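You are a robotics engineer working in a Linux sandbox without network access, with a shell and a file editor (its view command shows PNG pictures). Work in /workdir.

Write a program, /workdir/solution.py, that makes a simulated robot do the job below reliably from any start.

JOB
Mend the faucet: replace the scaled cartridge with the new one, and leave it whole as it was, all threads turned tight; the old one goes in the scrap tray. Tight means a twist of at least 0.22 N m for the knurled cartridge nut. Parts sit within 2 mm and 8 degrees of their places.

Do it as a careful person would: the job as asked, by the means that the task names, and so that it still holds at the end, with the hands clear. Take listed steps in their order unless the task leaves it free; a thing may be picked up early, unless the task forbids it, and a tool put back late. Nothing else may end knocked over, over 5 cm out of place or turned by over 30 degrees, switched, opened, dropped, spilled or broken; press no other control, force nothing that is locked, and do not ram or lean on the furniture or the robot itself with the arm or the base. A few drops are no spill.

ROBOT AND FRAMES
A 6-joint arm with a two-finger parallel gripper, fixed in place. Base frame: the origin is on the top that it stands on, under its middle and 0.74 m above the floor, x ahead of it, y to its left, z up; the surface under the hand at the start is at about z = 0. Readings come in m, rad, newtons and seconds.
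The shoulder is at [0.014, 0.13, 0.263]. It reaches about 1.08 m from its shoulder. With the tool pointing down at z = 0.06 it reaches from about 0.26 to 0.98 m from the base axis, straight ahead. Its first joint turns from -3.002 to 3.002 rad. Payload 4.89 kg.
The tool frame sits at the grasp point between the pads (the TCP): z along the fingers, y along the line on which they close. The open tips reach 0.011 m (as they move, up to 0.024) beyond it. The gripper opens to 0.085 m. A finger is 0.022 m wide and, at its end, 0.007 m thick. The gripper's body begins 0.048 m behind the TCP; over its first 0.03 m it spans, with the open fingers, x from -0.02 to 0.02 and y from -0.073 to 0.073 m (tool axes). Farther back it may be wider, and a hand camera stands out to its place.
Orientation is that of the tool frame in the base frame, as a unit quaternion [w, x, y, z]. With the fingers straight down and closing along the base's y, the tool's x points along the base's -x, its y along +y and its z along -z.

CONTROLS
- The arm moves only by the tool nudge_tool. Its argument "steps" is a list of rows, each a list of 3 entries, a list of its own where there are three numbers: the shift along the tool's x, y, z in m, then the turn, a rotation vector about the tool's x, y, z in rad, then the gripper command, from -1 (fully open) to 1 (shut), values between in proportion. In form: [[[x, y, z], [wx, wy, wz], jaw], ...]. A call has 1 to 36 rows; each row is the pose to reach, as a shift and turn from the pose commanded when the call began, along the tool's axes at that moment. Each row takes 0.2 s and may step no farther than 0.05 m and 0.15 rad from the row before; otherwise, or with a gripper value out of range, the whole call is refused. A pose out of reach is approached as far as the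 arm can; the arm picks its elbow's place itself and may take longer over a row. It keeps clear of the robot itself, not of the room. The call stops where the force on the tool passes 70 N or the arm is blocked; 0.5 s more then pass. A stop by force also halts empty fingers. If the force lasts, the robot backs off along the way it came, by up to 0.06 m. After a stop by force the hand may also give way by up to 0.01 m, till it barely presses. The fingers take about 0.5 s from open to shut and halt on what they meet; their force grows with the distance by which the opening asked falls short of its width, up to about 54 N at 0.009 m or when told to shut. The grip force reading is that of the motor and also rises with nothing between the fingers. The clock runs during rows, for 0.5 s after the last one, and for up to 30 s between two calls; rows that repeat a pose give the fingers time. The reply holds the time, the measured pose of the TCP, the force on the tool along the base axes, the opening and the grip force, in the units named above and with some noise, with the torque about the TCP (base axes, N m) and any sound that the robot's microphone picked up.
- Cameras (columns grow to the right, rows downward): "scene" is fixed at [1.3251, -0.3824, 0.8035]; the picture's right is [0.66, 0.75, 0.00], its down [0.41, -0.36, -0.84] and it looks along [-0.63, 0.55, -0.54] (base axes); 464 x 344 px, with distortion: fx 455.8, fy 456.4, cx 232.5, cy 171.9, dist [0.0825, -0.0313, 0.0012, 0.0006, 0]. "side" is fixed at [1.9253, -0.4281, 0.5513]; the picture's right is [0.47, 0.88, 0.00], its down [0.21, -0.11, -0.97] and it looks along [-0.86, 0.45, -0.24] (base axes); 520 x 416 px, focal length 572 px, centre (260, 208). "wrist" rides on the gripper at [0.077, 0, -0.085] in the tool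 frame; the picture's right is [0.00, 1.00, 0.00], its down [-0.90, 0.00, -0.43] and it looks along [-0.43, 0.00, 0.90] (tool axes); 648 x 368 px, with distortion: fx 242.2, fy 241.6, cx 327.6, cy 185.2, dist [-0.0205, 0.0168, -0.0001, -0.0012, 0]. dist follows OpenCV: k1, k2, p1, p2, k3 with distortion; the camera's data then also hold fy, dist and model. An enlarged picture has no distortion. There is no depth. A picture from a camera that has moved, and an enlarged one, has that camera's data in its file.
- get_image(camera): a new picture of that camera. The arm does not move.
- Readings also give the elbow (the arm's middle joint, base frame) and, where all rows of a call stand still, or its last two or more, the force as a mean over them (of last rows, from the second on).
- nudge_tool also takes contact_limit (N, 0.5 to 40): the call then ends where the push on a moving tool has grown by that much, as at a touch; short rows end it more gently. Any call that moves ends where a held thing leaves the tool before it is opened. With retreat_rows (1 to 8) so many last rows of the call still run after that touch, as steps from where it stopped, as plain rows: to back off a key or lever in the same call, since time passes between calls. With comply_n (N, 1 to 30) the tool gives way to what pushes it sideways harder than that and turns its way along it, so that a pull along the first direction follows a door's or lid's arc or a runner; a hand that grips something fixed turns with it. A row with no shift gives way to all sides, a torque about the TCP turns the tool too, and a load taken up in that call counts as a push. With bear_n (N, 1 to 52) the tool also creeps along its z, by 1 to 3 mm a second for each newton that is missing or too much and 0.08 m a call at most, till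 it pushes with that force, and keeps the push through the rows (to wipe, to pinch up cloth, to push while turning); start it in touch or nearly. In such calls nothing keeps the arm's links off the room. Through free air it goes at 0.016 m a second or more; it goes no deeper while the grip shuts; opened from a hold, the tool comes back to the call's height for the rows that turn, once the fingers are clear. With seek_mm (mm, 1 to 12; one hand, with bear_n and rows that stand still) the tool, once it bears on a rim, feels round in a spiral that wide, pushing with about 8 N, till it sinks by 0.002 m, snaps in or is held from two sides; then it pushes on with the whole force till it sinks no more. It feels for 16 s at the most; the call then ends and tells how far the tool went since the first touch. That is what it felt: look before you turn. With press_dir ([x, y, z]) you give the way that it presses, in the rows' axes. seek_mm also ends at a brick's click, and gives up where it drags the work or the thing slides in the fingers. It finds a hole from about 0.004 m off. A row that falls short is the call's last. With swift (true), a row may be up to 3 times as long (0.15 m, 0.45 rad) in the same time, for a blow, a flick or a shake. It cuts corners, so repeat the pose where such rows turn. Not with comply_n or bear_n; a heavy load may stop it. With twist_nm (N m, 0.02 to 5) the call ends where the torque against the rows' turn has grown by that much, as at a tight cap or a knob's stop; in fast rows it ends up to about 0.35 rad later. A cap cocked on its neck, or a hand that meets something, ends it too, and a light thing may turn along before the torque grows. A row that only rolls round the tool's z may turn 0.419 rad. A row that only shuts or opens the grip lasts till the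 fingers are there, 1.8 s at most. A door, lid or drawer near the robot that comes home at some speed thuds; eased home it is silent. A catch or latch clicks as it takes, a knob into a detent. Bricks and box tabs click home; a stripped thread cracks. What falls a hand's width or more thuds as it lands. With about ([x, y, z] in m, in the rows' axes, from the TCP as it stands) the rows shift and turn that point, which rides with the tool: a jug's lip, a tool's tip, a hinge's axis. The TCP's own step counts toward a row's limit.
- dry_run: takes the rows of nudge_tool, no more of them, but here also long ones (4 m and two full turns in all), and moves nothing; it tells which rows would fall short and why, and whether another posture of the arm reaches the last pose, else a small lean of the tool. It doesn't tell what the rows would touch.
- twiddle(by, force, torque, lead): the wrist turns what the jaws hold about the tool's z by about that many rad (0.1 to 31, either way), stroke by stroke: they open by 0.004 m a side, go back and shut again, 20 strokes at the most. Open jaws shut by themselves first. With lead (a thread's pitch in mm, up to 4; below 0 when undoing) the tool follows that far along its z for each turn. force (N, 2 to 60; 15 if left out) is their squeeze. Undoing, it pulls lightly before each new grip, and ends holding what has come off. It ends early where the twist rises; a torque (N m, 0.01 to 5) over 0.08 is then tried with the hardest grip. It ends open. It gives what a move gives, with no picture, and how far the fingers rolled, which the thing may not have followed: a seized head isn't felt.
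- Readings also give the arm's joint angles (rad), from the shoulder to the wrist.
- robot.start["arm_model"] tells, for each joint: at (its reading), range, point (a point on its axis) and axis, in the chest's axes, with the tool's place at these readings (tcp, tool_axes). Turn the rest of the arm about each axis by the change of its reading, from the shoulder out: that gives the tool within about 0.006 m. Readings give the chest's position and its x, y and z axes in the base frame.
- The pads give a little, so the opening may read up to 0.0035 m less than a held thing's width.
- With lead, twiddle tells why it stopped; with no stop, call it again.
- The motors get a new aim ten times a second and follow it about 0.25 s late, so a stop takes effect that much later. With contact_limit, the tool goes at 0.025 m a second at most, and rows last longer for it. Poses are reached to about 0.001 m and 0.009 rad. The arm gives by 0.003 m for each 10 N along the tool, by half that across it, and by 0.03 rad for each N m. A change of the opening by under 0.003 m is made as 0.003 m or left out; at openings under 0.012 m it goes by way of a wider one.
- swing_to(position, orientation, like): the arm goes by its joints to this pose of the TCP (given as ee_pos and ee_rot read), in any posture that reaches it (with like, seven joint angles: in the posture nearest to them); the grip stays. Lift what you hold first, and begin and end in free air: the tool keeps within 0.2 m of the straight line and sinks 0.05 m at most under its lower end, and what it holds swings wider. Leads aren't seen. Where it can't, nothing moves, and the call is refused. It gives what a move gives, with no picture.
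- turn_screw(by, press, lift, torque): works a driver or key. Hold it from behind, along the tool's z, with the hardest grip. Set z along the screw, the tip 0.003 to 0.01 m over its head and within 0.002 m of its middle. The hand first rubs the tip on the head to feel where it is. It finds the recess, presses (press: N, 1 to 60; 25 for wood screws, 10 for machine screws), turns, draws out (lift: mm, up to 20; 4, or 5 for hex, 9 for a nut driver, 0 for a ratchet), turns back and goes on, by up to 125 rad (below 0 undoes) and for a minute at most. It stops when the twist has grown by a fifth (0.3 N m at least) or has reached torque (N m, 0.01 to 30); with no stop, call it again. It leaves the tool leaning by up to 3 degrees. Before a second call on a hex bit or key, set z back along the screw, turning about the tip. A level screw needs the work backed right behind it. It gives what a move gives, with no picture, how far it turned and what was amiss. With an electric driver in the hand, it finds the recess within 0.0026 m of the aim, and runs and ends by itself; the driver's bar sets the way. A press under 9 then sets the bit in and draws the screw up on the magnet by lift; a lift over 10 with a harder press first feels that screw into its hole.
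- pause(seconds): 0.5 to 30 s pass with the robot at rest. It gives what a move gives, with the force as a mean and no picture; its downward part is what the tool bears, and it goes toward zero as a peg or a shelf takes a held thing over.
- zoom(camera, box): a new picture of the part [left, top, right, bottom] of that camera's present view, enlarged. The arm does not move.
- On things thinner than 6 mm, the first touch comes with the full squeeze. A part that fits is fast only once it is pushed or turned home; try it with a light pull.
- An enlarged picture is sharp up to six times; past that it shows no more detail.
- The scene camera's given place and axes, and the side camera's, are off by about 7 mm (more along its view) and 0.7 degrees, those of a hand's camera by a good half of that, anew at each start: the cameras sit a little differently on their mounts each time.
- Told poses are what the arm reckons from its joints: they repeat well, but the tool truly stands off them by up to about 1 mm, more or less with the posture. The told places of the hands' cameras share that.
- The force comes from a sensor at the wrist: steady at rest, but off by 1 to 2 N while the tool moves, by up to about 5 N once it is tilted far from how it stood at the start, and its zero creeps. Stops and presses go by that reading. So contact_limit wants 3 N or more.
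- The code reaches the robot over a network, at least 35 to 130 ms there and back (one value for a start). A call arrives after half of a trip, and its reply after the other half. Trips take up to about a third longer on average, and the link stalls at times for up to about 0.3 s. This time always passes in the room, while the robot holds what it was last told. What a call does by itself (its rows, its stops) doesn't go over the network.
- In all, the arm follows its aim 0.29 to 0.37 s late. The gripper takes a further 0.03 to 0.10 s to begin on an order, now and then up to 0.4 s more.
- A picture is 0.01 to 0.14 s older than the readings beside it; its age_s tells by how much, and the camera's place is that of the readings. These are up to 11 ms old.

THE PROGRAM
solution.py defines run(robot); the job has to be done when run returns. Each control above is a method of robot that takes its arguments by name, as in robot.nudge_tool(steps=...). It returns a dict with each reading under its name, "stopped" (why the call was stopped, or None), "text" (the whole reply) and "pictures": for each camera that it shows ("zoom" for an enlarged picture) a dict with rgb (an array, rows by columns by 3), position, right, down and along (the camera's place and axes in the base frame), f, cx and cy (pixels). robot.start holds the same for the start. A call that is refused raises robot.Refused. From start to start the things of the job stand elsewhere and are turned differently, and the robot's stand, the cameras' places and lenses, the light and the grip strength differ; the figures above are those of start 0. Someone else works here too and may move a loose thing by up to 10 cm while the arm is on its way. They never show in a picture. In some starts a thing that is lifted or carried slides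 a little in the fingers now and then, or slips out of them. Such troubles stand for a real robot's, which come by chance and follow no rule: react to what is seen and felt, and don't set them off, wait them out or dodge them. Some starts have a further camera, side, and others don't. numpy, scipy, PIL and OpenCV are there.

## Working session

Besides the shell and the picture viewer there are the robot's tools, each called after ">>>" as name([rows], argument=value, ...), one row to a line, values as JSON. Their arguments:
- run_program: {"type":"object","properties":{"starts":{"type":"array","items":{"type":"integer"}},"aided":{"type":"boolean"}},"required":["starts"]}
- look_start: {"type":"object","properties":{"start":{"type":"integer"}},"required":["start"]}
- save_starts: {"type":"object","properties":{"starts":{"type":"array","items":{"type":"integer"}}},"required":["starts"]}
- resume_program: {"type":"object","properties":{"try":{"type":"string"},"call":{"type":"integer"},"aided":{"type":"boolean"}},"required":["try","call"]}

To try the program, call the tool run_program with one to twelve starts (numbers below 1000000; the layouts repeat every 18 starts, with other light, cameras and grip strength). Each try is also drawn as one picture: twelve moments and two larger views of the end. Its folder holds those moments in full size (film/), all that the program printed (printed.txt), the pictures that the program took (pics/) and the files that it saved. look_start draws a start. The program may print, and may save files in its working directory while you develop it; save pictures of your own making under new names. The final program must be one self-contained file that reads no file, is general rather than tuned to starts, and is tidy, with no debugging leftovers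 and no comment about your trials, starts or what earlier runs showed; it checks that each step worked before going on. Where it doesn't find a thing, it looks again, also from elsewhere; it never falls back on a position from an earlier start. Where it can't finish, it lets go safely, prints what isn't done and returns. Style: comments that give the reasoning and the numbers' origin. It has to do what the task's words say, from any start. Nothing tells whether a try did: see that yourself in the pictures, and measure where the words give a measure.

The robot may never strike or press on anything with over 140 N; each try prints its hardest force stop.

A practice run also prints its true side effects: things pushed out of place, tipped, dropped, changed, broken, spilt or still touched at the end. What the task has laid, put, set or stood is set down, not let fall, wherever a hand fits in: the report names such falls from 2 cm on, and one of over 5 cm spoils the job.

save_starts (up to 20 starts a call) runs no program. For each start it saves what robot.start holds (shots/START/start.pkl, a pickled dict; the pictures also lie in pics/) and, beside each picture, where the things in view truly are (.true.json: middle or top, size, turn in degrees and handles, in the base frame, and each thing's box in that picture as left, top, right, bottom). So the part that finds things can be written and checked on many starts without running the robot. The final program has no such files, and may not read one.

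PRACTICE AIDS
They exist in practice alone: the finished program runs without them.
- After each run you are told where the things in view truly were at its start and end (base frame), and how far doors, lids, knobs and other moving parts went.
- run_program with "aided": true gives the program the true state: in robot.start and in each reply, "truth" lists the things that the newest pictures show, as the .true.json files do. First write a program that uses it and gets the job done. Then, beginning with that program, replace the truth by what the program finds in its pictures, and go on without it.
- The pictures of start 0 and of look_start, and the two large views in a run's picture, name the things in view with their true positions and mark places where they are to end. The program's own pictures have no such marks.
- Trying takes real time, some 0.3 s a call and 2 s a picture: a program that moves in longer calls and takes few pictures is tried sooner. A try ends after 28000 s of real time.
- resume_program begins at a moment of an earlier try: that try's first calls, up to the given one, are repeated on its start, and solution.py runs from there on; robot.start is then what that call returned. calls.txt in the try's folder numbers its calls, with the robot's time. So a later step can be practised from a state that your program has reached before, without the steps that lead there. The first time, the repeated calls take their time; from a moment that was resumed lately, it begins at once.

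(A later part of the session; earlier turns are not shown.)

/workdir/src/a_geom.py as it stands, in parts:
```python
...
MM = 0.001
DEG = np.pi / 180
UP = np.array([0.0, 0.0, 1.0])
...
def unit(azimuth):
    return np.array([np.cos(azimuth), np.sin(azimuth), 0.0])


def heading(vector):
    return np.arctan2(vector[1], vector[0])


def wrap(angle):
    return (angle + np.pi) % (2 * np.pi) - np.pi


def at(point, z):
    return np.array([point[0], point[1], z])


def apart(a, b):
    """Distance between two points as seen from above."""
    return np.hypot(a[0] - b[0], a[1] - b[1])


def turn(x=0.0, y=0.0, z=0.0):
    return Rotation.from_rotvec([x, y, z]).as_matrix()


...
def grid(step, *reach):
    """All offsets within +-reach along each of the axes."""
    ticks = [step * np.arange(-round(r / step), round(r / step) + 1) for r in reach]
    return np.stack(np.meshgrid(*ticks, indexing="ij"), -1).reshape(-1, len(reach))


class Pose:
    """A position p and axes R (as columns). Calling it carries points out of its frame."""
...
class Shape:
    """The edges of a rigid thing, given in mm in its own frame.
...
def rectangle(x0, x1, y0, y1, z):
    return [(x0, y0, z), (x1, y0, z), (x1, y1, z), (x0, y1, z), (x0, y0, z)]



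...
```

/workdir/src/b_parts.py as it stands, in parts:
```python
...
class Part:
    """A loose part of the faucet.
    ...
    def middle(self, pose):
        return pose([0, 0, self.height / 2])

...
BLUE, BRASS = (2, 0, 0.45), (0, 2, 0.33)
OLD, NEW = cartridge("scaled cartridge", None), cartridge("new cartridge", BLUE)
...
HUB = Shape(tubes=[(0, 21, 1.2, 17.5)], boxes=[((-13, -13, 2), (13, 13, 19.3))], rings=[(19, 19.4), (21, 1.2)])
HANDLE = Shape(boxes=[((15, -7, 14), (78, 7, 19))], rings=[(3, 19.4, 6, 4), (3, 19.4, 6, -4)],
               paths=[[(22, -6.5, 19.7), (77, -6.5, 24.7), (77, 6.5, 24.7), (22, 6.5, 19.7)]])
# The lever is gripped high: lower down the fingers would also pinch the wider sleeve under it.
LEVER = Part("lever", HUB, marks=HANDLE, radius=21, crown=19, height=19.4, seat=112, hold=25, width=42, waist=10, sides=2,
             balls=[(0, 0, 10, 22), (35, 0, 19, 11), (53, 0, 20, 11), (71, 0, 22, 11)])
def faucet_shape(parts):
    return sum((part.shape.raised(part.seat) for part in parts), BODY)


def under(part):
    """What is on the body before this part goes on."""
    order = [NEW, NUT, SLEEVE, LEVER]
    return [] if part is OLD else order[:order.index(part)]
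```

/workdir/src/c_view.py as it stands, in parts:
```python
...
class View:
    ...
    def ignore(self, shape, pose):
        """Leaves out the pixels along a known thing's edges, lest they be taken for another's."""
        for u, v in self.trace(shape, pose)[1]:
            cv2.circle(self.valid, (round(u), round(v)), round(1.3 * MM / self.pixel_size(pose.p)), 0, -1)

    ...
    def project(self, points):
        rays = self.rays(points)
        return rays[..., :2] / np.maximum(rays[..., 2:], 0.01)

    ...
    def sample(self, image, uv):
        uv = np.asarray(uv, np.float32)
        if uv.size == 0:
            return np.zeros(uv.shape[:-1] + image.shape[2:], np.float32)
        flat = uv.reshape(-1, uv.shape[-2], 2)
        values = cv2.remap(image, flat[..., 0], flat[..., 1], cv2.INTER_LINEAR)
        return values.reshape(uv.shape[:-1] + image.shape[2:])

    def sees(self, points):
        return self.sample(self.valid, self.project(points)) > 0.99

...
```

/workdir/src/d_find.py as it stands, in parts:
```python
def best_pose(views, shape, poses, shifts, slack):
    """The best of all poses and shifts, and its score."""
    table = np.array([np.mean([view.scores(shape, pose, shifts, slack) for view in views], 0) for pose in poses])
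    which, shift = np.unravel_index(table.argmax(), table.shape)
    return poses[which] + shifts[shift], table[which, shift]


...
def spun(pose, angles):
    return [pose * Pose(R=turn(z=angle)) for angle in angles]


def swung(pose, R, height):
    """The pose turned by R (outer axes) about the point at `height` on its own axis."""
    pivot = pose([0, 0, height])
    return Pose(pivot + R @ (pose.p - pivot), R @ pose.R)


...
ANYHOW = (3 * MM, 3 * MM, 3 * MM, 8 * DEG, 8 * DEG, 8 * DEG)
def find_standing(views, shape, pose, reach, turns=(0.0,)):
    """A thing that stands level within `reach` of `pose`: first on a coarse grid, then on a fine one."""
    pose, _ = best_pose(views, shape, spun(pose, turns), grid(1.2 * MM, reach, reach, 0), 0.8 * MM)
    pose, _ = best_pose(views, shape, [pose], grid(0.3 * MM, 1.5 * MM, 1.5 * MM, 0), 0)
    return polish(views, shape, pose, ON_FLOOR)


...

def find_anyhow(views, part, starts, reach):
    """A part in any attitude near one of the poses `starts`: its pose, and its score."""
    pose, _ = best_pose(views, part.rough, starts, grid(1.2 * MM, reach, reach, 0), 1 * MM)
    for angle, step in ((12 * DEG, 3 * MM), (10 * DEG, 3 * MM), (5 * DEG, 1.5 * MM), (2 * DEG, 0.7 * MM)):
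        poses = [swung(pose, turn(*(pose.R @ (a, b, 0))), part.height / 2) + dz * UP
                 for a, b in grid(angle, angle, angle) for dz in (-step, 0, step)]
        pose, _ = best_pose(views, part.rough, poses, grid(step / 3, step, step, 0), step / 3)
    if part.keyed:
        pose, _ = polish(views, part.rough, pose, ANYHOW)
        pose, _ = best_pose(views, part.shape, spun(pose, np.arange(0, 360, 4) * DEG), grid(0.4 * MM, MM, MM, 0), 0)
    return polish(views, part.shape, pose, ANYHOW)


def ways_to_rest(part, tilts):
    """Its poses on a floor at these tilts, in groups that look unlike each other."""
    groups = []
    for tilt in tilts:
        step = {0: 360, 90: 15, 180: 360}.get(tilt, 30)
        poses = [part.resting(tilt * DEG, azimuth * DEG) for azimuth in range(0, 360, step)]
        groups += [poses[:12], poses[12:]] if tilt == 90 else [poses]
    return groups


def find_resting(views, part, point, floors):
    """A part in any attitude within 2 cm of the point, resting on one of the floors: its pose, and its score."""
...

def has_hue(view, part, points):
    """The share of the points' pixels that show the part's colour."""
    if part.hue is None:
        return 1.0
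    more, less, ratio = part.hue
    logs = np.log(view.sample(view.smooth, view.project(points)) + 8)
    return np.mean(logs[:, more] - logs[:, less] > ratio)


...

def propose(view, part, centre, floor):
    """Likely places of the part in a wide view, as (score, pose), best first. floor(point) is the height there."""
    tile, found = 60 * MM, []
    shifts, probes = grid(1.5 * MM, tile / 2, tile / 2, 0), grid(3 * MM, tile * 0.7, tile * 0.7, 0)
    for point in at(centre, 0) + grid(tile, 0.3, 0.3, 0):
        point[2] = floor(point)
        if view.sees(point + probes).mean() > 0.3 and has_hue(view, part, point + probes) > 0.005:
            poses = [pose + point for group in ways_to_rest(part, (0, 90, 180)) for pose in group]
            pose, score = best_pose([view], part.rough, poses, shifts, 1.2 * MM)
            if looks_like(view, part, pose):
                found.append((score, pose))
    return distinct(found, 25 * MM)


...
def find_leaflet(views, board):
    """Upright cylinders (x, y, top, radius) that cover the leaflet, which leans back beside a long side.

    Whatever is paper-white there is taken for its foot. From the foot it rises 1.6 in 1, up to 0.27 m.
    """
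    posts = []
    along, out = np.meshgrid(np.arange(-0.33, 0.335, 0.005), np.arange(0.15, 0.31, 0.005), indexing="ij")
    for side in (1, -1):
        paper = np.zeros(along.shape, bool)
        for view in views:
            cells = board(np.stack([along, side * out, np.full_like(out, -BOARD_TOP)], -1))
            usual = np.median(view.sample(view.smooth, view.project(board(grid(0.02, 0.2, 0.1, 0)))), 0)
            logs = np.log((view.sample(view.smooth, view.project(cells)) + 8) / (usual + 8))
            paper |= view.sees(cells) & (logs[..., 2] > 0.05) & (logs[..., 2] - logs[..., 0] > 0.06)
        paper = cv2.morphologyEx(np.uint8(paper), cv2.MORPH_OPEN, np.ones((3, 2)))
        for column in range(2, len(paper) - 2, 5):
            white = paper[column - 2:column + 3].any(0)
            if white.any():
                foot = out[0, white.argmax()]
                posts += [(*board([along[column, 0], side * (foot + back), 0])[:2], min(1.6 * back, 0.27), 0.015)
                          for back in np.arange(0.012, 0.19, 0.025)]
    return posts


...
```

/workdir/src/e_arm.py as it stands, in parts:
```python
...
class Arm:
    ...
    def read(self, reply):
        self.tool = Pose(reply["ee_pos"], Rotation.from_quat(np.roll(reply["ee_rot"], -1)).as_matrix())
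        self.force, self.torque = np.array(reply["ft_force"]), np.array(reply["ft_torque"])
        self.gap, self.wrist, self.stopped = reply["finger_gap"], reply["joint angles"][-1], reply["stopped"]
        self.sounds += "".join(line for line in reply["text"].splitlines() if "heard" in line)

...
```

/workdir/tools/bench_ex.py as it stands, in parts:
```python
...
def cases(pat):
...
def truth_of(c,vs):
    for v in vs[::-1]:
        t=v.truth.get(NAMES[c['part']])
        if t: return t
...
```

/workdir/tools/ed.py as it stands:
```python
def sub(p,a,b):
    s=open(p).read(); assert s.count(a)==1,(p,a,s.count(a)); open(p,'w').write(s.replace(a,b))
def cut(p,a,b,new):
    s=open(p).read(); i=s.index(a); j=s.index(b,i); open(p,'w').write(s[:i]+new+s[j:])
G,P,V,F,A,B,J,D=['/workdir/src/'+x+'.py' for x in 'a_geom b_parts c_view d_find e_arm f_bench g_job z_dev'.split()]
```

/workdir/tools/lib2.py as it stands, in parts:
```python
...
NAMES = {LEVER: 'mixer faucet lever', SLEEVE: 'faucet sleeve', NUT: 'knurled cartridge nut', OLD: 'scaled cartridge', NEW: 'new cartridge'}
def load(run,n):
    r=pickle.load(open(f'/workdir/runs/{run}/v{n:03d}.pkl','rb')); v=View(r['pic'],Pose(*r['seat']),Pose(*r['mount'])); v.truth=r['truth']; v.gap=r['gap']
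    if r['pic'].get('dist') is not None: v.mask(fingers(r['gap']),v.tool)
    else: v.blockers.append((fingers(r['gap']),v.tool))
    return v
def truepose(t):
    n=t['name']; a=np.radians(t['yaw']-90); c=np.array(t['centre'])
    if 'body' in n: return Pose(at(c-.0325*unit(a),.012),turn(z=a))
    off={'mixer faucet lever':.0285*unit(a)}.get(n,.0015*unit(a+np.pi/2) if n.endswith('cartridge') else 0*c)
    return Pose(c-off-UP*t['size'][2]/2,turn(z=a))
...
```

View /workdir/view/a.png

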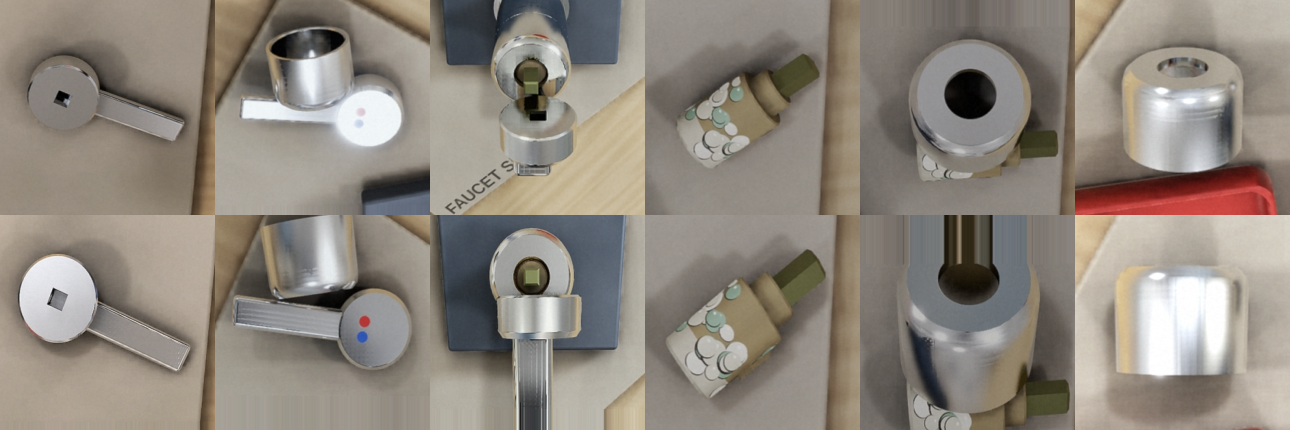

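```bash
cd /workdir && grep -A3 -m1 "== search scaled" runs/027_start60/log.txt >/dev/null; for s in 55 60; do awk '/== search scaled/{f=1} f&&/propose/{print; if(++n==4) exit}' runs/027_start$s/log.txt | cut -c1-150; done
cat > /tmp/a.py <<'EOF'
exec(open('/workdir/tools/lib2.py').read())
import re
S=[];Bd=[];D=[]
for d in sorted(glob.glob('/workdir/runs/02[2567]_start*')):
    t=open(d+'/log.txt').read(); run=d.split('/')[-1]
    for m in list(re.finditer(r'(CONFIRM|ONFAUCET) scaled.*ERR',t))[:2]:
        n=int(re.findall(r'pic (\d+)',t[:m.start()])[-1]); v=load(run,n); p=truepose(v.truth[NAMES[OLD]])
        lg=np.log(v.sample(v.smooth,v.project(p(np.outer(np.arange(46,57)*MM,UP))))+8); S.append(np.median(np.c_[lg[:,1]-lg[:,0],lg[:,1]-lg[:,2]],0))
    v=load(run,1); lg=np.log(v.smooth[v.valid>0]+8)
    Bd.append([np.mean((lg[:,1]-lg[:,0]>a)&(lg[:,1]-lg[:,2]>b))*1e4 for a,b in ((-.05,.25),(-.1,.25),(-.05,.2))])
    for m in list(re.finditer(r'(CONFIRM|ONFAUCET) lever \S* ?[^N]*ERR',t))[:3]:
        n=int(re.findall(r'pic (\d+)',t[:m.start()])[-1]); v=load(run,n); p=truepose(v.truth[NAMES[LEVER]])
        p,_=find_standing([v],LEVER.shape,p,3*MM)
        lg=np.log(v.sample(v.smooth,v.project(p(np.array([[6,4,19.4],[6,-4,19.4]])*MM)))+8); w=lg[:,0]-lg[:,2]; D.append(w[0]-w[1])
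S=np.array(S); print(len(S),'G-R',np.percentile(S[:,0],[0,5,50,95,100]),'G-B',np.percentile(S[:,1],[0,5,50,95,100]))
print('olive px per 1e4 in wide',np.percentile(Bd,[50,90,100],axis=0))
print(len(D),np.percentile(D,[0,5,50,95,100]))
EOF
python /tmp/a.py
```

```text
[209]   propose scaled cartridge ['0.80(473 243)', '0.67(599 245)', '0.61(624 330)', '0.59(555 351)', '0.53(459 168)', '0.45(485 344)']
[209]   propose scaled cartridge ['0.75(561 369)', '0.74(626 348)', '0.66(600 248)', '0.58(438 272)', '0.55(467 192)', '0.47(345 245)']
[272]   propose scaled cartridge ['0.75(639 342)', '0.72(606 243)', '0.68(465 239)', '0.65(561 357)', '0.53(581 509)', '0.48(416 573)']
[272]   propose scaled cartridge ['0.71(479 236)', '0.63(549 360)', '0.62(627 339)', '0.59(429 258)', '0.58(326 249)', '0.50(459 312)']
[653]   propose scaled cartridge ['0.88(467 45)', '0.64(652 192)', '0.59(371 178)', '0.52(302 250)', '0.51(475 148)', '0.49(754 4)']
[653]   propose scaled cartridge ['0.66(466 52)', '0.63(652 207)', '0.63(517 186)', '0.62(304 267)', '0.55(442 211)', '0.49(379 159)']
[735]   propose scaled cartridge ['0.82(467 45)', '0.62(653 192)', '0.55(371 178)', '0.53(302 252)', '0.51(475 151)', '0.48(754 4)']
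[735]   propose scaled cartridge ['0.67(466 52)', '0.65(520 190)', '0.64(650 207)', '0.64(304 265)', '0.51(430 172)', '0.46(478 168)']
49 G-R [-0.13 -0.07  0.01  0.06  0.06] G-B [0.26 0.34 0.41 0.47 0.5 ]
olive px per 1e4 in wide [[  0.2    1.8    0.96]
 [  1.49  25.64   3.84]
 [  2.33 543.65   8.14]]
88 [-2.99 -2.69 -2.21 -0.83 -0.34]
```

```bash
cd /workdir && cat > /tmp/a.py <<'EOF'
exec(open('/workdir/tools/bench_ex.py').read().split("if __name__")[0])
cs={(c['run'][-2:],c['pics'][1]):c for c in cases('027_*')}
def variant(rings,tubes):
    p=copy.copy(OLD); barrel=Shape(tubes=tubes,spacing=1.8,rings=rings)
    stem = Shape(boxes=[((-4, -4, 42), (4, 4, 57))], spacing=1.0,
                 paths=[rectangle(-4, 4, -4, 4, 57.3)] + [[(x, y, 43), (x, y, 57)] for x in (-4, 4) for y in (-4, 4)])
    p.shape=barrel+stem; p.rough=barrel+Shape(tubes=[(0, 4.6, 42, 57.7)], rings=[(4.6, 57.7)], spacing=1.0); p.marks=p.shape; return p
A=variant([(12.3,2),(12.3,34),(7.7,43)],[(0, 12.3, 2, 34.2), (0, 8.4, 34.2, 42)])
ims=[]
for k in [('64',22),('64',30),('54',59),('63',86),('64',34),('56',87),('58',108)]:
    c=cs[k]; vs=[load(c['run'],n) for n in c['pics']]; t=truth_of(c,vs); out=[]
    for p in (OLD,A):
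        q,s=find_resting(vs,p,c['point'],[.016] if k[0] in('54','63') else [0,.012]); out.append(f'{s:.2f} t{q.tilt/DEG:.0f} d={(p.middle(q)-t["centre"])*1e3 if t else 0}')
    print(k,t and (c['point']-t['centre'])*1e3,*out)
EOF
python /tmp/a.py
```

```text
('64', 22) [0.6 2.4 0.5] 0.44 t90 d=[ 0.4   0.93 -1.03] 0.49 t90 d=[1.64 0.67 1.51]
('64', 30) [-3.9 27.9 17. ] 0.30 t90 d=[-9.58 20.25 -0.11] 0.36 t163 d=[-4.12  6.53  7.76]
('54', 59) [-0.7  0.7  0. ] 0.58 t3 d=[-1.08  1.16  0.77] 0.61 t2 d=[-0.97  1.47 -1.59]
('63', 86) [-0.6  0.7  0. ] 0.66 t0 d=[-0.21  1.45  0.  ] 0.66 t1 d=[-0.33  1.64 -0.35]
('64', 34) [-36.9 131.4  32. ] 0.25 t166 d=[-29.48 124.96  15.38] 0.20 t19 d=[-30.93 132.84  24.01]
('56', 87) [-37.5  10.1  -3. ] 0.28 t158 d=[ -9.94   0.14 -17.7 ] 0.23 t158 d=[-10.49  -0.08 -18.19]
('58', 108) None 0.26 t100 d=0 0.23 t103 d=0
```

```bash
cd /workdir && cat > /tmp/e.py <<'EOF'
exec(open('tools/ed.py').read())
# ---- finding
sub(P,'''               paths=[[(22, -6.5, 19.7), (77, -6.5, 24.7), (77, 6.5, 24.7), (22, 6.5, 19.7)]])''',
'''               paths=[[(22, -6.5, 19.7), (77, -6.5, 24.7), (77, 6.5, 24.7), (22, 6.5, 19.7)], rectangle(-4, 4, -4, 4, 0)])''')
cut(F,'def has_hue','def propose','''def find_hanging(views, faucet):
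    """The lever's pose after a fall onto the stem, where it topples until its handle rests on the spout; or None.

    The sleeve and the spout offer edges much like its own, so its blue and its red dot have to show too.
    """
    poses = [faucet * Pose((5 * MM, 0, 0.129), turn(z=swing * DEG) @ turn(y=tilt * DEG))
             for swing in (-16, -8, 0, 8, 16) for tilt in range(0, 91, 6)]
    pose, _ = best_pose(views, LEVER.shape, poses, grid(1.5 * MM, 9 * MM, 6 * MM, 9 * MM) @ faucet.R.T, 1 * MM)
    pose, score = polish(views, LEVER.shape, pose, ANYHOW, (1.5 * MM, 0.8 * MM, 0.4 * MM))
    dots = pose(np.array([(6, 4, 19.4), (6, -4, 19.4)]) * MM)
    contrast = max(np.diff(view.colours(dots) @ (1, 0, -1))[0] for view in views)
    return pose if score > 0.35 and contrast > 0.25 else None


def has_hue(view, hue, points):
    """The share of the points' pixels that show the colour."""
    more, less, ratio = hue
    logs = view.colours(points)
    return np.mean(logs[:, more] - logs[:, less] > ratio)


def looks_like(view, part, pose):
    """Whether a ring inside the part's wall shows its colour, as it does from any side.

    The scaled cartridge has no telling colour, but it isn't blue like the new one.
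    """
    ring = pose([at(0.75 * part.radius * unit(angle), part.waist) for angle in np.arange(0, 360, 10) * DEG])
    return has_hue(view, part.hue, ring) > 0.5 if part.hue else has_hue(view, BLUE, ring) < 0.5


''')
sub(F,"and has_hue(view, part, point + probes) > 0.005:","and (not part.hue or has_hue(view, part.hue, point + probes) > 0.005):")
sub(V,'''    def sees(self, points):''','''    def colours(self, points):
        """Logs of red, green and blue at the points, whose differences don't depend on the light's strength."""
        return np.log(self.sample(self.smooth, self.project(points)) + 8)

    def sees(self, points):''')
sub(F,'''            usual = np.median(view.sample(view.smooth, view.project(board(grid(0.02, 0.2, 0.1, 0)))), 0)
            logs = np.log((view.sample(view.smooth, view.project(cells)) + 8) / (usual + 8))
''','''            logs = view.colours(cells) - np.median(view.colours(board(grid(0.02, 0.2, 0.1, 0))), 0)
''')
EOF
python /tmp/e.py && cat > /tmp/a.py <<'EOF'
exec(open('/workdir/tools/bench_ex.py').read().split("if __name__")[0])
pol=polish; last=[]
def polish(*a):
    r=pol(*a); last[:]=r; return r
for c in list(cases('027_*'))+[c for c in cases('026_*') if c['part'] is LEVER and c['score']>.5]:
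    if c['part'] is LEVER and (c['perch'] or c['run'][:3]=='026' and apart(c['point'],c['faucet'].p)<.06):
        vs=[load(c['run'],n) for n in c['pics']]; t=truth_of(c,vs); t0=time.time()
        for v in vs: v.ignore(faucet_shape(under(LEVER)),c['faucet'])
        r=find_hanging(vs,c['faucet']); p,s=last
        con=[np.diff(v.colours(p(np.array([(6, 4, 19.4), (6, -4, 19.4)]) * MM)) @ (1, 0, -1))[0] for v in vs]
        print(c['run'][-2:],c['pics'][1],'OK' if r else '--',f'{s:.2f} tilt {p.tilt/DEG:.0f}',np.array(con),'true',t and t['tilt'],t and (p((.0285,0,.0125))-t['centre'])*1e3,f'cam {wrap(heading(vs[0].camera.p-c["faucet"].p)-c["faucet"].azimuth)/DEG:.0f} {time.time()-t0:.1f}s')
EOF
python /tmp/a.py
```

```text
55 93 -- 0.05 tilt 0 [-0.  -0.1] true 176 [185.41 -44.11 123.49] cam -179 0.7s
55 96 -- 0.00 tilt 3 [1.01 0.35] true 176 [184.84 -45.65 139.92] cam 1 0.7s
56 12 OK 0.39 tilt 0 [0.99 0.02] true 0 [ 1.58 -3.71 -4.28] cam 180 0.7s
58 180 -- 0.02 tilt 7 [-0.03  0.25] true 2 [-174.92   74.84  111.71] cam 0 0.7s
58 192 -- 0.04 tilt 2 [ 0.01 -0.15] true 2 [-174.39   74.93  113.83] cam -180 0.6s
59 12 OK 0.59 tilt 71 [0.   1.93] true 71 [ 1.41 -0.16 -1.03] cam 179 0.6s
59 15 -- 0.60 tilt 88 [ 0.04 -0.29] true 88 [ 3.   -1.28 -0.05] cam 180 0.6s
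60 12 OK 0.58 tilt 69 [0.  2.3] true 70 [ 1.3   0.05 -1.11] cam -179 0.7s
60 63 OK 0.39 tilt 66 [ 2.99 -0.01] true 70 [-1.37  0.24 -1.22] cam 0 0.8s
62 109 -- 0.04 tilt 3 [0.   0.13] true 0 [156.23 -59.1  126.86] cam -179 0.7s
62 112 -- 0.08 tilt 6 [-0.01 -0.01] true 0 [154.75 -59.42 119.33] cam 0 0.8s
62 115 -- -0.02 tilt 3 [0.   0.27] true 0 [156.41 -58.74 128.37] cam -179 0.6s
62 127 -- -0.03 tilt 34 [-0.25 -0.01] true 176 [  86.47 -165.95  109.28] cam -0 0.8s
63 68 -- 0.08 tilt 7 [-0.   -0.01] true 1 [ 79.32 -53.87 122.83] cam -179 0.6s
63 71 -- 0.04 tilt 1 [0.01 0.15] true 1 [ 78.72 -55.05 120.11] cam 0 0.6s
44 92 -- 0.20 tilt 72 [0.  0.4] true 71 [-0.49  1.59 -7.44] cam -89 0.6s
```

```bash
cd /workdir && cat > /tmp/e.py <<'EOF'
exec(open('tools/ed.py').read())
cut(F,'def find_anyhow','def ways_to_rest','''def home_in(views, shape, pose, height):
    """A better pose from ever finer tilts about the point at `height` on its axis, and shifts."""
    for angle, step in ((12 * DEG, 3 * MM), (10 * DEG, 3 * MM), (5 * DEG, 1.5 * MM), (2 * DEG, 0.7 * MM)):
        poses = [swung(pose, turn(*(pose.R @ (a, b, 0))), height) + dz * UP
                 for a, b in grid(angle, angle, angle) for dz in (-step, 0, step)]
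        pose, _ = best_pose(views, shape, poses, grid(step / 3, step, step, 0), step / 3)
    return pose


def find_anyhow(views, part, starts, reach):
    """A part in any attitude near one of the poses `starts`: its pose, and its score."""
    pose, _ = best_pose(views, part.rough, starts, grid(1.2 * MM, reach, reach, 0), 1 * MM)
    pose = home_in(views, part.rough, pose, part.height / 2)
    if part.keyed:
        pose, _ = polish(views, part.rough, pose, ANYHOW)
        pose, _ = best_pose(views, part.shape, spun(pose, np.arange(0, 360, 4) * DEG), grid(0.4 * MM, MM, MM, 0), 0)
    return polish(views, part.shape, pose, ANYHOW)


''')
cut(F,'def find_hanging','def has_hue','''def find_hanging(views, faucet):
    """The lever's pose and score after a fall onto the stem, from which it topples until its handle meets the spout.

    A search in all attitudes would take the sleeve for its hub.
    """
    poses = [faucet * Pose((5 * MM, 0, 0.128), turn(z=swing * DEG) @ turn(y=tilt * DEG))
             for swing in range(-24, 25, 6) for tilt in range(0, 91, 6)]
    pose, _ = best_pose(views, LEVER.shape, poses, grid(1.5 * MM, 9 * MM, 9 * MM, 9 * MM) @ faucet.R.T, 1 * MM)
    return polish(views, LEVER.shape, home_in(views, LEVER.shape, pose, LEVER.waist), ANYHOW)


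''')
EOF
python /tmp/e.py && cat > /tmp/a.py <<'EOF'
exec(open('/workdir/tools/bench_ex.py').read().split("if __name__")[0])
cs={(c['run'][-2:],c['pics'][1]):c for c in cases('027_*')}
def variant(box,extra):
    top=[(22, -6.5, 19.7), (77, -6.5, 24.7), (77, 6.5, 24.7), (22, 6.5, 19.7)]
    H=Shape(boxes=[box], rings=[(3, 19.4, 6, 4), (3, 19.4, 6, -4)],paths=[top,rectangle(-4,4,-4,4,0)]+([[(x,y,z-extra) for x,y,z in top]] if extra else []))
    return Part("lever", HUB, marks=H, radius=21, crown=19, height=19.4, seat=112, hold=25, width=42, waist=10, sides=2,balls=LEVER.balls/MM)
L0=LEVER; Vs=[L0,variant(((15,-4,17),(78,4,19)),0),variant(((15,-6.5,18.5),(78,6.5,19.5)),6),variant(((15,-6.5,18.5),(78,6.5,19.5)),8)]
for k,c in cs.items():
    if c['part'] is L0 and (c['perch'] and k not in [('62',112),('62',115),('58',192),('55',96)] or c['score']>.44):
        vs=[load(c['run'],n) for n in c['pics']]; t=truth_of(c,vs); out=[]
        for v in vs: v.ignore(faucet_shape(under(L0)),c['faucet'])
        for LEVER in Vs:
            p,s=find_hanging(vs,c['faucet']) if c['perch'] else find_resting(vs,LEVER,c['point'],[0,.012])
            out.append(f'{s:.2f} t{p.tilt/DEG:.0f} e{np.linalg.norm(p((.0285,0,.0125))-t["centre"])*1e3 if t else -1:.0f} |')
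        print(k,'P' if c['perch'] else ' ',t and t['tilt'],*out)
EOF
python /tmp/a.py
```

```text
('55', 93) P 176 0.12 t17 e229 | 0.09 t15 e229 | 0.19 t4 e222 | 0.20 t7 e224 |Traceback (most recent call last):
  File "/tmp/a.py", line 11, in <module>
    for v in vs: v.ignore(faucet_shape(under(L0)),c['faucet'])
                                       ~~~~~^^^^
  File "/workdir/src/b_parts.py", line 91, in under
    return [] if part is OLD else order[:order.index(part)]
                                         ~~~~~~~~~~~^^^^^^
ValueError: <__main__.Part object at 0x7fb35d4e4640> is not in list
```

```bash
cd /workdir && sed -i 's/faucet_shape(under(L0))/faucet_shape([NEW,NUT,SLEEVE])/' /tmp/a.py && python /tmp/a.py
```

```text
('55', 93) P 176 0.12 t17 e229 | 0.09 t15 e229 | 0.19 t4 e222 | 0.20 t7 e224 |
('55', 96) P 176 0.20 t7 e228 | 0.19 t7 e228 | 0.04 t1 e233 | 0.19 t2 e226 |
('55', 102)   176 0.58 t170 e4 | 0.54 t149 e3 | 0.54 t149 e3 | 0.56 t151 e3 |
('56', 12) P 0 0.63 t1 e0 | 0.63 t1 e0 | 0.60 t1 e0 | 0.62 t1 e0 |
('58', 180) P 2 0.09 t8 e224 | 0.02 t3 e226 | 0.04 t5 e228 | 0.05 t3 e228 |
('58', 188)   2 0.89 t3 e1 | 0.89 t3 e1 | 0.90 t2 e1 | 0.86 t3 e1 |
('58', 192) P 2 0.09 t13 e220 | 0.08 t13 e220 | 0.16 t4 e217 | 0.18 t5 e217 |
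('59', 12) P 71 0.57 t70 e1 | 0.57 t70 e1 | 0.56 t70 e1 | 0.56 t70 e1 |
('59', 15) P 88 0.57 t88 e1 | 0.56 t88 e1 | 0.50 t88 e1 | 0.43 t85 e2 |
('60', 12) P 70 0.57 t70 e2 | 0.57 t70 e2 | 0.49 t70 e2 | 0.49 t70 e1 |
('60', 60)   70 0.47 t85 e259 | 0.47 t85 e259 | 0.45 t85 e260 | 0.51 t86 e259 |
('60', 63) P 70 0.54 t71 e2 | 0.54 t71 e2 | 0.60 t70 e0 | 0.50 t71 e2 |
('60', 65)   0 0.94 t0 e2 | 0.93 t0 e2 | 0.92 t0 e2 | 0.91 t0 e1 |
('62', 109) P 0 0.09 t4 e211 | 0.09 t4 e211 | 0.07 t4 e209 | 0.09 t7 e208 |
('62', 112) P 0 0.30 t20 e194 | 0.19 t13 e200 | 0.23 t14 e198 | 0.29 t15 e196 |
('62', 115) P 0 0.03 t6 e210 | 0.03 t6 e210 | 0.03 t5 e208 | 0.05 t10 e202 |
('62', 117)   0 0.48 t91 e41 | 0.48 t91 e41 | 0.42 t90 e37 | 0.42 t90 e37 |
('62', 121)   0 0.80 t2 e2 | 0.79 t2 e2 | 0.79 t2 e2 | 0.80 t3 e2 |
('62', 127) P 176 0.01 t25 e228 | 0.02 t25 e228 | 0.15 t2 e208 | 0.10 t3 e208 |
('63', 68) P 1 0.13 t6 e151 | 0.15 t9 e152 | 0.11 t8 e156 | 0.12 t3 e150 |
('63', 71) P 1 0.02 t6 e155 | 0.08 t8 e155 | 0.03 t4 e161 | 0.02 t4 e160 |
('63', 79)   1 0.78 t0 e2 | 0.74 t0 e2 | 0.77 t0 e2 | 0.75 t0 e2 |
```

```bash
cd /workdir; ls; wc -l src/*.py; cat build.sh; cat src/a_geom.py src/b_parts.py
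```

```text
__pycache__
build.sh
old
pics
runs
shots
solution.py
src
start0
tools
view
   171 src/a_geom.py
    96 src/arm.py
    92 src/b_parts.py
   157 src/c_view.py
   253 src/d_find.py
    66 src/dev.py
     6 src/e1.py
    43 src/e2.py
    42 src/e3.py
    36 src/e4.py
   129 src/e5.py
    13 src/e6.py
   223 src/e_arm.py
    63 src/f_bench.py
   524 src/g_job.py
    45 src/v0.py
    19 src/x1.py
    12 src/x2.py
    29 src/y_drop.py
    97 src/z_dev.py
  2116 total
#!/bin/bash
# build.sh [extra dev files...]
cd /workdir; cat src/[a-g]_*.py "$@" > solution.py; python -m py_compile solution.py && wc -l solution.py
import copy
import itertools
from operator import itemgetter

import cv2
import numpy as np
from scipy.optimize import least_squares
from scipy.spatial.transform import Rotation

MM = 0.001
DEG = np.pi / 180
UP = np.array([0.0, 0.0, 1.0])
first, second = itemgetter(0), itemgetter(1)


# ---------------------------------------------------------------- geometry

def unit(azimuth):
    return np.array([np.cos(azimuth), np.sin(azimuth), 0.0])


def heading(vector):
    return np.arctan2(vector[1], vector[0])


def wrap(angle):
    return (angle + np.pi) % (2 * np.pi) - np.pi


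def at(point, z):
    return np.array([point[0], point[1], z])


def apart(a, b):
    """Distance between two points as seen from above."""
    return np.hypot(a[0] - b[0], a[1] - b[1])


def turn(x=0.0, y=0.0, z=0.0):
    return Rotation.from_rotvec([x, y, z]).as_matrix()


def rotvec(R):
    return Rotation.from_matrix(R).as_rotvec()


def down(azimuth, lean=0.0):
    """Tool axes with the fingers down and the camera towards `azimuth`; a lean raises the camera's side."""
    return turn(z=azimuth) @ turn(x=np.pi) @ turn(y=lean)


def grid(step, *reach):
    """All offsets within +-reach along each of the axes."""
    ticks = [step * np.arange(-round(r / step), round(r / step) + 1) for r in reach]
    return np.stack(np.meshgrid(*ticks, indexing="ij"), -1).reshape(-1, len(reach))


class Pose:
    """A position p and axes R (as columns). Calling it carries points out of its frame."""

    def __init__(self, p=(0, 0, 0), R=np.eye(3)):
        self.p, self.R = np.array(p, float), np.array(R, float)

    def __call__(self, points):
        return np.asarray(points, float) @ self.R.T + self.p

    def __mul__(self, other):
        return Pose(self(other.p), self.R @ other.R)

    def __add__(self, shift):
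        return Pose(self.p + shift, self.R)

    def inverse(self):
        return Pose(-self.p @ self.R, self.R.T)

    def changed(self, change):
        """Shifted by change[:3] and turned about its own origin by change[3:], along the outer axes."""
        return Pose(self.p + change[:3], turn(*change[3:]) @ self.R)

    @property
    def azimuth(self):
        return heading(self.R[:, 0])

    @property
    def tilt(self):
        return np.arccos(np.clip(self.R[2, 2], -1, 1))


class Shape:
    """The edges of a rigid thing, given in mm in its own frame.

    tubes: (inner radius, outer radius, bottom, top) about z; they hide edges and have two side lines.
    boxes: (low corner, high corner); they hide edges.
    rings: level circles (radius, z) or (radius, z, x, y).
    paths: chains of straight edges.
    """

    def __init__(self, tubes=(), boxes=(), rings=(), paths=(), spacing=2.5):
        self.tubes, self.boxes = np.reshape(tubes, (-1, 4)) * MM, np.reshape(boxes, (-1, 2, 3)) * MM
        self.spacing = spacing * MM
        pieces = [self.ring(*np.multiply(ring, MM)) for ring in rings]
        pieces += [self.line(a, b) for path in paths for a, b in itertools.pairwise(np.multiply(path, MM))]
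        self.fixed = np.concatenate([np.zeros((0, 6))] + pieces)

    def ring(self, radius, z, x=0.0, y=0.0):
        angle = np.linspace(0, 2 * np.pi, max(16, int(2 * np.pi * radius / self.spacing)), endpoint=False)
        c, s = np.cos(angle), np.sin(angle)
        return np.column_stack([x + radius * c, y + radius * s, z + 0 * c, -s, c, 0 * c])

    def line(self, a, b):
        length = np.linalg.norm(b - a)
        count = max(2, int(length / self.spacing + 0.6))
        points = a + np.outer((np.arange(count) + 0.5) / count, b - a)
        return np.hstack([points, np.tile((b - a) / length, (count, 1))])

    def edges(self, eye):
        """Rows of point and direction for every edge, with the tubes' side lines as seen from `eye`."""
        pieces = [self.fixed]
        for _, radius, bottom, top in self.tubes:
            spread = np.arccos(min(1.0, radius / max(np.hypot(*eye[:2]), 1e-6)))
            for side in (-spread, spread):
                foot = radius * unit(heading(eye) + side)
                pieces.append(self.line(at(foot, bottom), at(foot, top)))
        return np.concatenate(pieces)

    def hides(self, points, eye):
        """Whether the line from each point to the eye cuts a solid. Solids are shrunk so as to spare their own edges."""
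        skin, ray = 0.15 * MM, eye - points + 1e-9
        hidden = np.zeros(len(points), bool)
        for low, high in self.boxes:
            a, b = (low + skin - points) / ray, (high - skin - points) / ray
            hidden |= np.maximum(a, b).min(1) > np.maximum(np.minimum(a, b).max(1), 0)
        flat = (ray[:, :2] ** 2).sum(1)
        nearest = -(points[:, :2] * ray[:, :2]).sum(1) / flat
        miss = (points[:, :2] ** 2).sum(1) - flat * nearest ** 2
        for inner, outer, bottom, top in self.tubes:
            a, b = (bottom + skin - points[:, 2]) / ray[:, 2], (top - skin - points[:, 2]) / ray[:, 2]
            wall, bore = (np.sqrt(np.maximum(r * r - miss, 0) / flat) for r in (outer - skin, inner + skin))
            enter = np.maximum(np.maximum(np.minimum(a, b), nearest - wall), 0)
            leave = np.minimum(np.maximum(a, b), nearest + wall)
            hidden |= (leave > enter) & ~((inner > 0) & (enter > nearest - bore) & (leave < nearest + bore))
        return hidden

    def outline(self, eye):
        """The edges seen from `eye`, less those that run along the line of sight and so show no direction."""
        edges = self.edges(eye)
        ray = eye - edges[:, :3]
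        across = np.abs((ray * edges[:, 3:]).sum(1)) < 0.97 * np.linalg.norm(ray, axis=1)
        return edges[across & ~self.hides(edges[:, :3], eye)]

    def __add__(self, other):
        both = copy.copy(self)
        for name in ("tubes", "boxes", "fixed"):
            setattr(both, name, np.concatenate([getattr(self, name), getattr(other, name)]))
        return both

    def raised(self, z):
        moved = copy.copy(self)
        moved.tubes, moved.boxes = self.tubes + [0, 0, z, z], self.boxes + z * UP
        moved.fixed = self.fixed + [0, 0, z, 0, 0, 0]
        return moved


def rectangle(x0, x1, y0, y1, z):
    return [(x0, y0, z), (x1, y0, z), (x1, y1, z), (x0, y1, z), (x0, y0, z)]



def placed(balls, pose):
    """Rows of (x, y, z, radius) carried out of the pose's frame."""
    return np.column_stack([pose(balls[:, :3]), balls[:, 3]])

# ---------------------------------------------------------------- the things of the job
# Sizes are in mm, measured on enlarged pictures from the wrist camera. A part's origin is the middle of its
# underside, its z the faucet's axis and its x the way the spout points when the part is in place.

BOARD_TOP, PLATE_TOP, TRAY_FLOOR, TRAY_RIM = 12 * MM, 27 * MM, 16 * MM, 34 * MM
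FAUCET_TOP, PERCHES = 152 * MM, np.arange(85, 136, 10) * MM     # a part may come to rest on the faucet at such heights
BOARD_SIZE, PLATE_SIZE, TRAY_SIZE = (0.48, 0.28), (0.10, 0.13), (0.10, 0.08)

BOARD = Shape(paths=[rectangle(-240, 240, -140, 140, 0)], spacing=12)
PLATE = Shape(paths=[rectangle(-50, 50, -65, 65, 15)], spacing=5,
              boxes=[((-50, -65, 0), (50, 65, 15)), ((0, -14, 45), (115, 14, 64))])
# The foot is what shows of the body whatever is on it. Its bright flange keeps a fit off the plate's shadow.
FOOT = PLATE + Shape(rings=[(27, 20)], boxes=[((-22, -22, 35), (22, 22, 110))], spacing=1.2)
BODY = PLATE + Shape(tubes=[(0, 23.5, 20, 75.5), (13.7, 16.1, 75.5, 89.6)],
                     rings=[(27, 20), (23.5, 75.5), (16.1, 89.6), (13.7, 89.6)])


class Part:
    """A loose part of the faucet.

    rough, marks: its edges that don't depend on a turn about z, and those that do; shape: all that it shows.
    radius, crown: its radius at the underside and at the top.
    seat: its underside's height over the board when it is in place.
    hold: the TCP's height over its underside in an upright grip; width: the fingers' gap in that grip.
    waist: the height on its axis at which it is pinched when it doesn't stand.
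    sides: from how many sides it can be gripped upright.
    balls: spheres (x, y, z, radius) that enclose it.
    hue: (channel, channel, least log ratio of the two) of its colour, if it has a telling one.
    """

    def __init__(self, name, shape, *, radius, crown, height, seat, hold, width, waist, sides, balls,
                 marks=None, blur=Shape(), hue=None):
        self.name, self.sides, self.hue, self.marks = name, sides, hue, marks
        self.shape, self.rough = shape + (marks or Shape()), shape + blur
        self.radius, self.crown, self.height, self.seat = radius * MM, crown * MM, height * MM, seat * MM
        if marks:
            self.marks = copy.copy(self.shape)
            self.marks.fixed = marks.fixed
        self.hold, self.width, self.waist, self.balls = hold * MM, width * MM, waist * MM, np.array(balls) * MM
        self.keyed = marks is not None
        self.opening = self.span = 2 * self.radius + 14 * MM

    def middle(self, pose):
        return pose([0, 0, self.height / 2])

    def resting(self, tilt, azimuth=0.0):
        """Its pose upright, lying or upside down on a floor at z = 0, with its middle over the origin."""
        R = turn(z=azimuth) @ turn(y=tilt)
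        return Pose(max(self.radius * np.sin(tilt), self.height / 2 * abs(np.cos(tilt))) * UP
                    - self.height / 2 * R[:, 2], R)


def cartridge(name, hue):
    barrel = Shape(tubes=[(0, 12.3, 2, 34.2), (0, 8.4, 34.2, 42)], spacing=1.8,
                   rings=[(12.3, 2), (12.3, 11), (12.3, 34), (11.6, 35), (7.7, 43)])
    stem = Shape(boxes=[((-4, -4, 42), (4, 4, 57))], spacing=1.5,
                 paths=[rectangle(-4, 4, -4, 4, 57.3)] + [[(x, y, 43), (x, y, 57)] for x in (-4, 4) for y in (-4, 4)])
    key = Shape(boxes=[((-3.3, 12, 13), (3.3, 15.7, 28.9))], spacing=1,
                paths=[rectangle(-3.3, 3.3, 12.4, 15.7, 28.9)[1:]] + [[(x, 15.7, 14), (x, 15.7, 28)] for x in (-3.3, 3.3)])
    round_stem = Shape(tubes=[(0, 4.6, 42, 57.7)], rings=[(4.6, 57.7)], spacing=1.8)
    # The tips reach 24 mm past the TCP, so at hold=67 they pinch the square stem just over the collar.
    return Part(name, barrel, marks=stem + key, blur=round_stem, hue=hue, radius=12.5, crown=4, height=58, seat=66,
                hold=67, width=8, waist=21, sides=4, balls=[(0, 0, 10, 16), (0, 0, 28, 16), (0, 0, 50, 9)])


BLUE, BRASS = (2, 0, 0.45), (0, 2, 0.33)
OLD, NEW = cartridge("scaled cartridge", None), cartridge("new cartridge", BLUE)
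NUT = Part("cartridge nut", Shape(tubes=[(17.7, 20.2, 0, 19), (9.2, 20.2, 19, 22.3)],
                                  rings=[(20.1, 22.3), (9.2, 23), (20.2, 18.5), (20.2, 0.2), (17.7, 0)]),
           hue=BRASS, radius=19.5, crown=19.5, height=23, seat=81, hold=24.5, width=39, waist=11.5, sides=12,
           balls=[(0, 0, 11, 22)])
SLEEVE = Part("sleeve", Shape(tubes=[(21.5, 23.5, 0, 30), (9.9, 20, 30, 32.9)],
                              rings=[(20, 33), (9.9, 33), (23.5, 0), (21.5, 0)]),
              radius=23, crown=21, height=33, seat=76, hold=27, width=46, waist=16.5, sides=12, balls=[(0, 0, 16, 26)])
HUB = Shape(tubes=[(0, 21, 1.2, 17.5)], boxes=[((-13, -13, 2), (13, 13, 19.3))], rings=[(19, 19.4), (21, 1.2)])
HANDLE = Shape(boxes=[((15, -7, 14), (78, 7, 19))], rings=[(3, 19.4, 6, 4), (3, 19.4, 6, -4)],
               paths=[[(22, -6.5, 19.7), (77, -6.5, 24.7), (77, 6.5, 24.7), (22, 6.5, 19.7)], rectangle(-4, 4, -4, 4, 0)])
# The lever is gripped high: lower down the fingers would also pinch the wider sleeve under it.
LEVER = Part("lever", HUB, marks=HANDLE, radius=21, crown=19, height=19.4, seat=112, hold=25, width=42, waist=10, sides=2,
             balls=[(0, 0, 10, 22), (35, 0, 19, 11), (53, 0, 20, 11), (71, 0, 22, 11)])


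def faucet_shape(parts):
    return sum((part.shape.raised(part.seat) for part in parts), BODY)


def under(part):
    """What is on the body before this part goes on."""
    order = [NEW, NUT, SLEEVE, LEVER]
    return [] if part is OLD else order[:order.index(part)]
```

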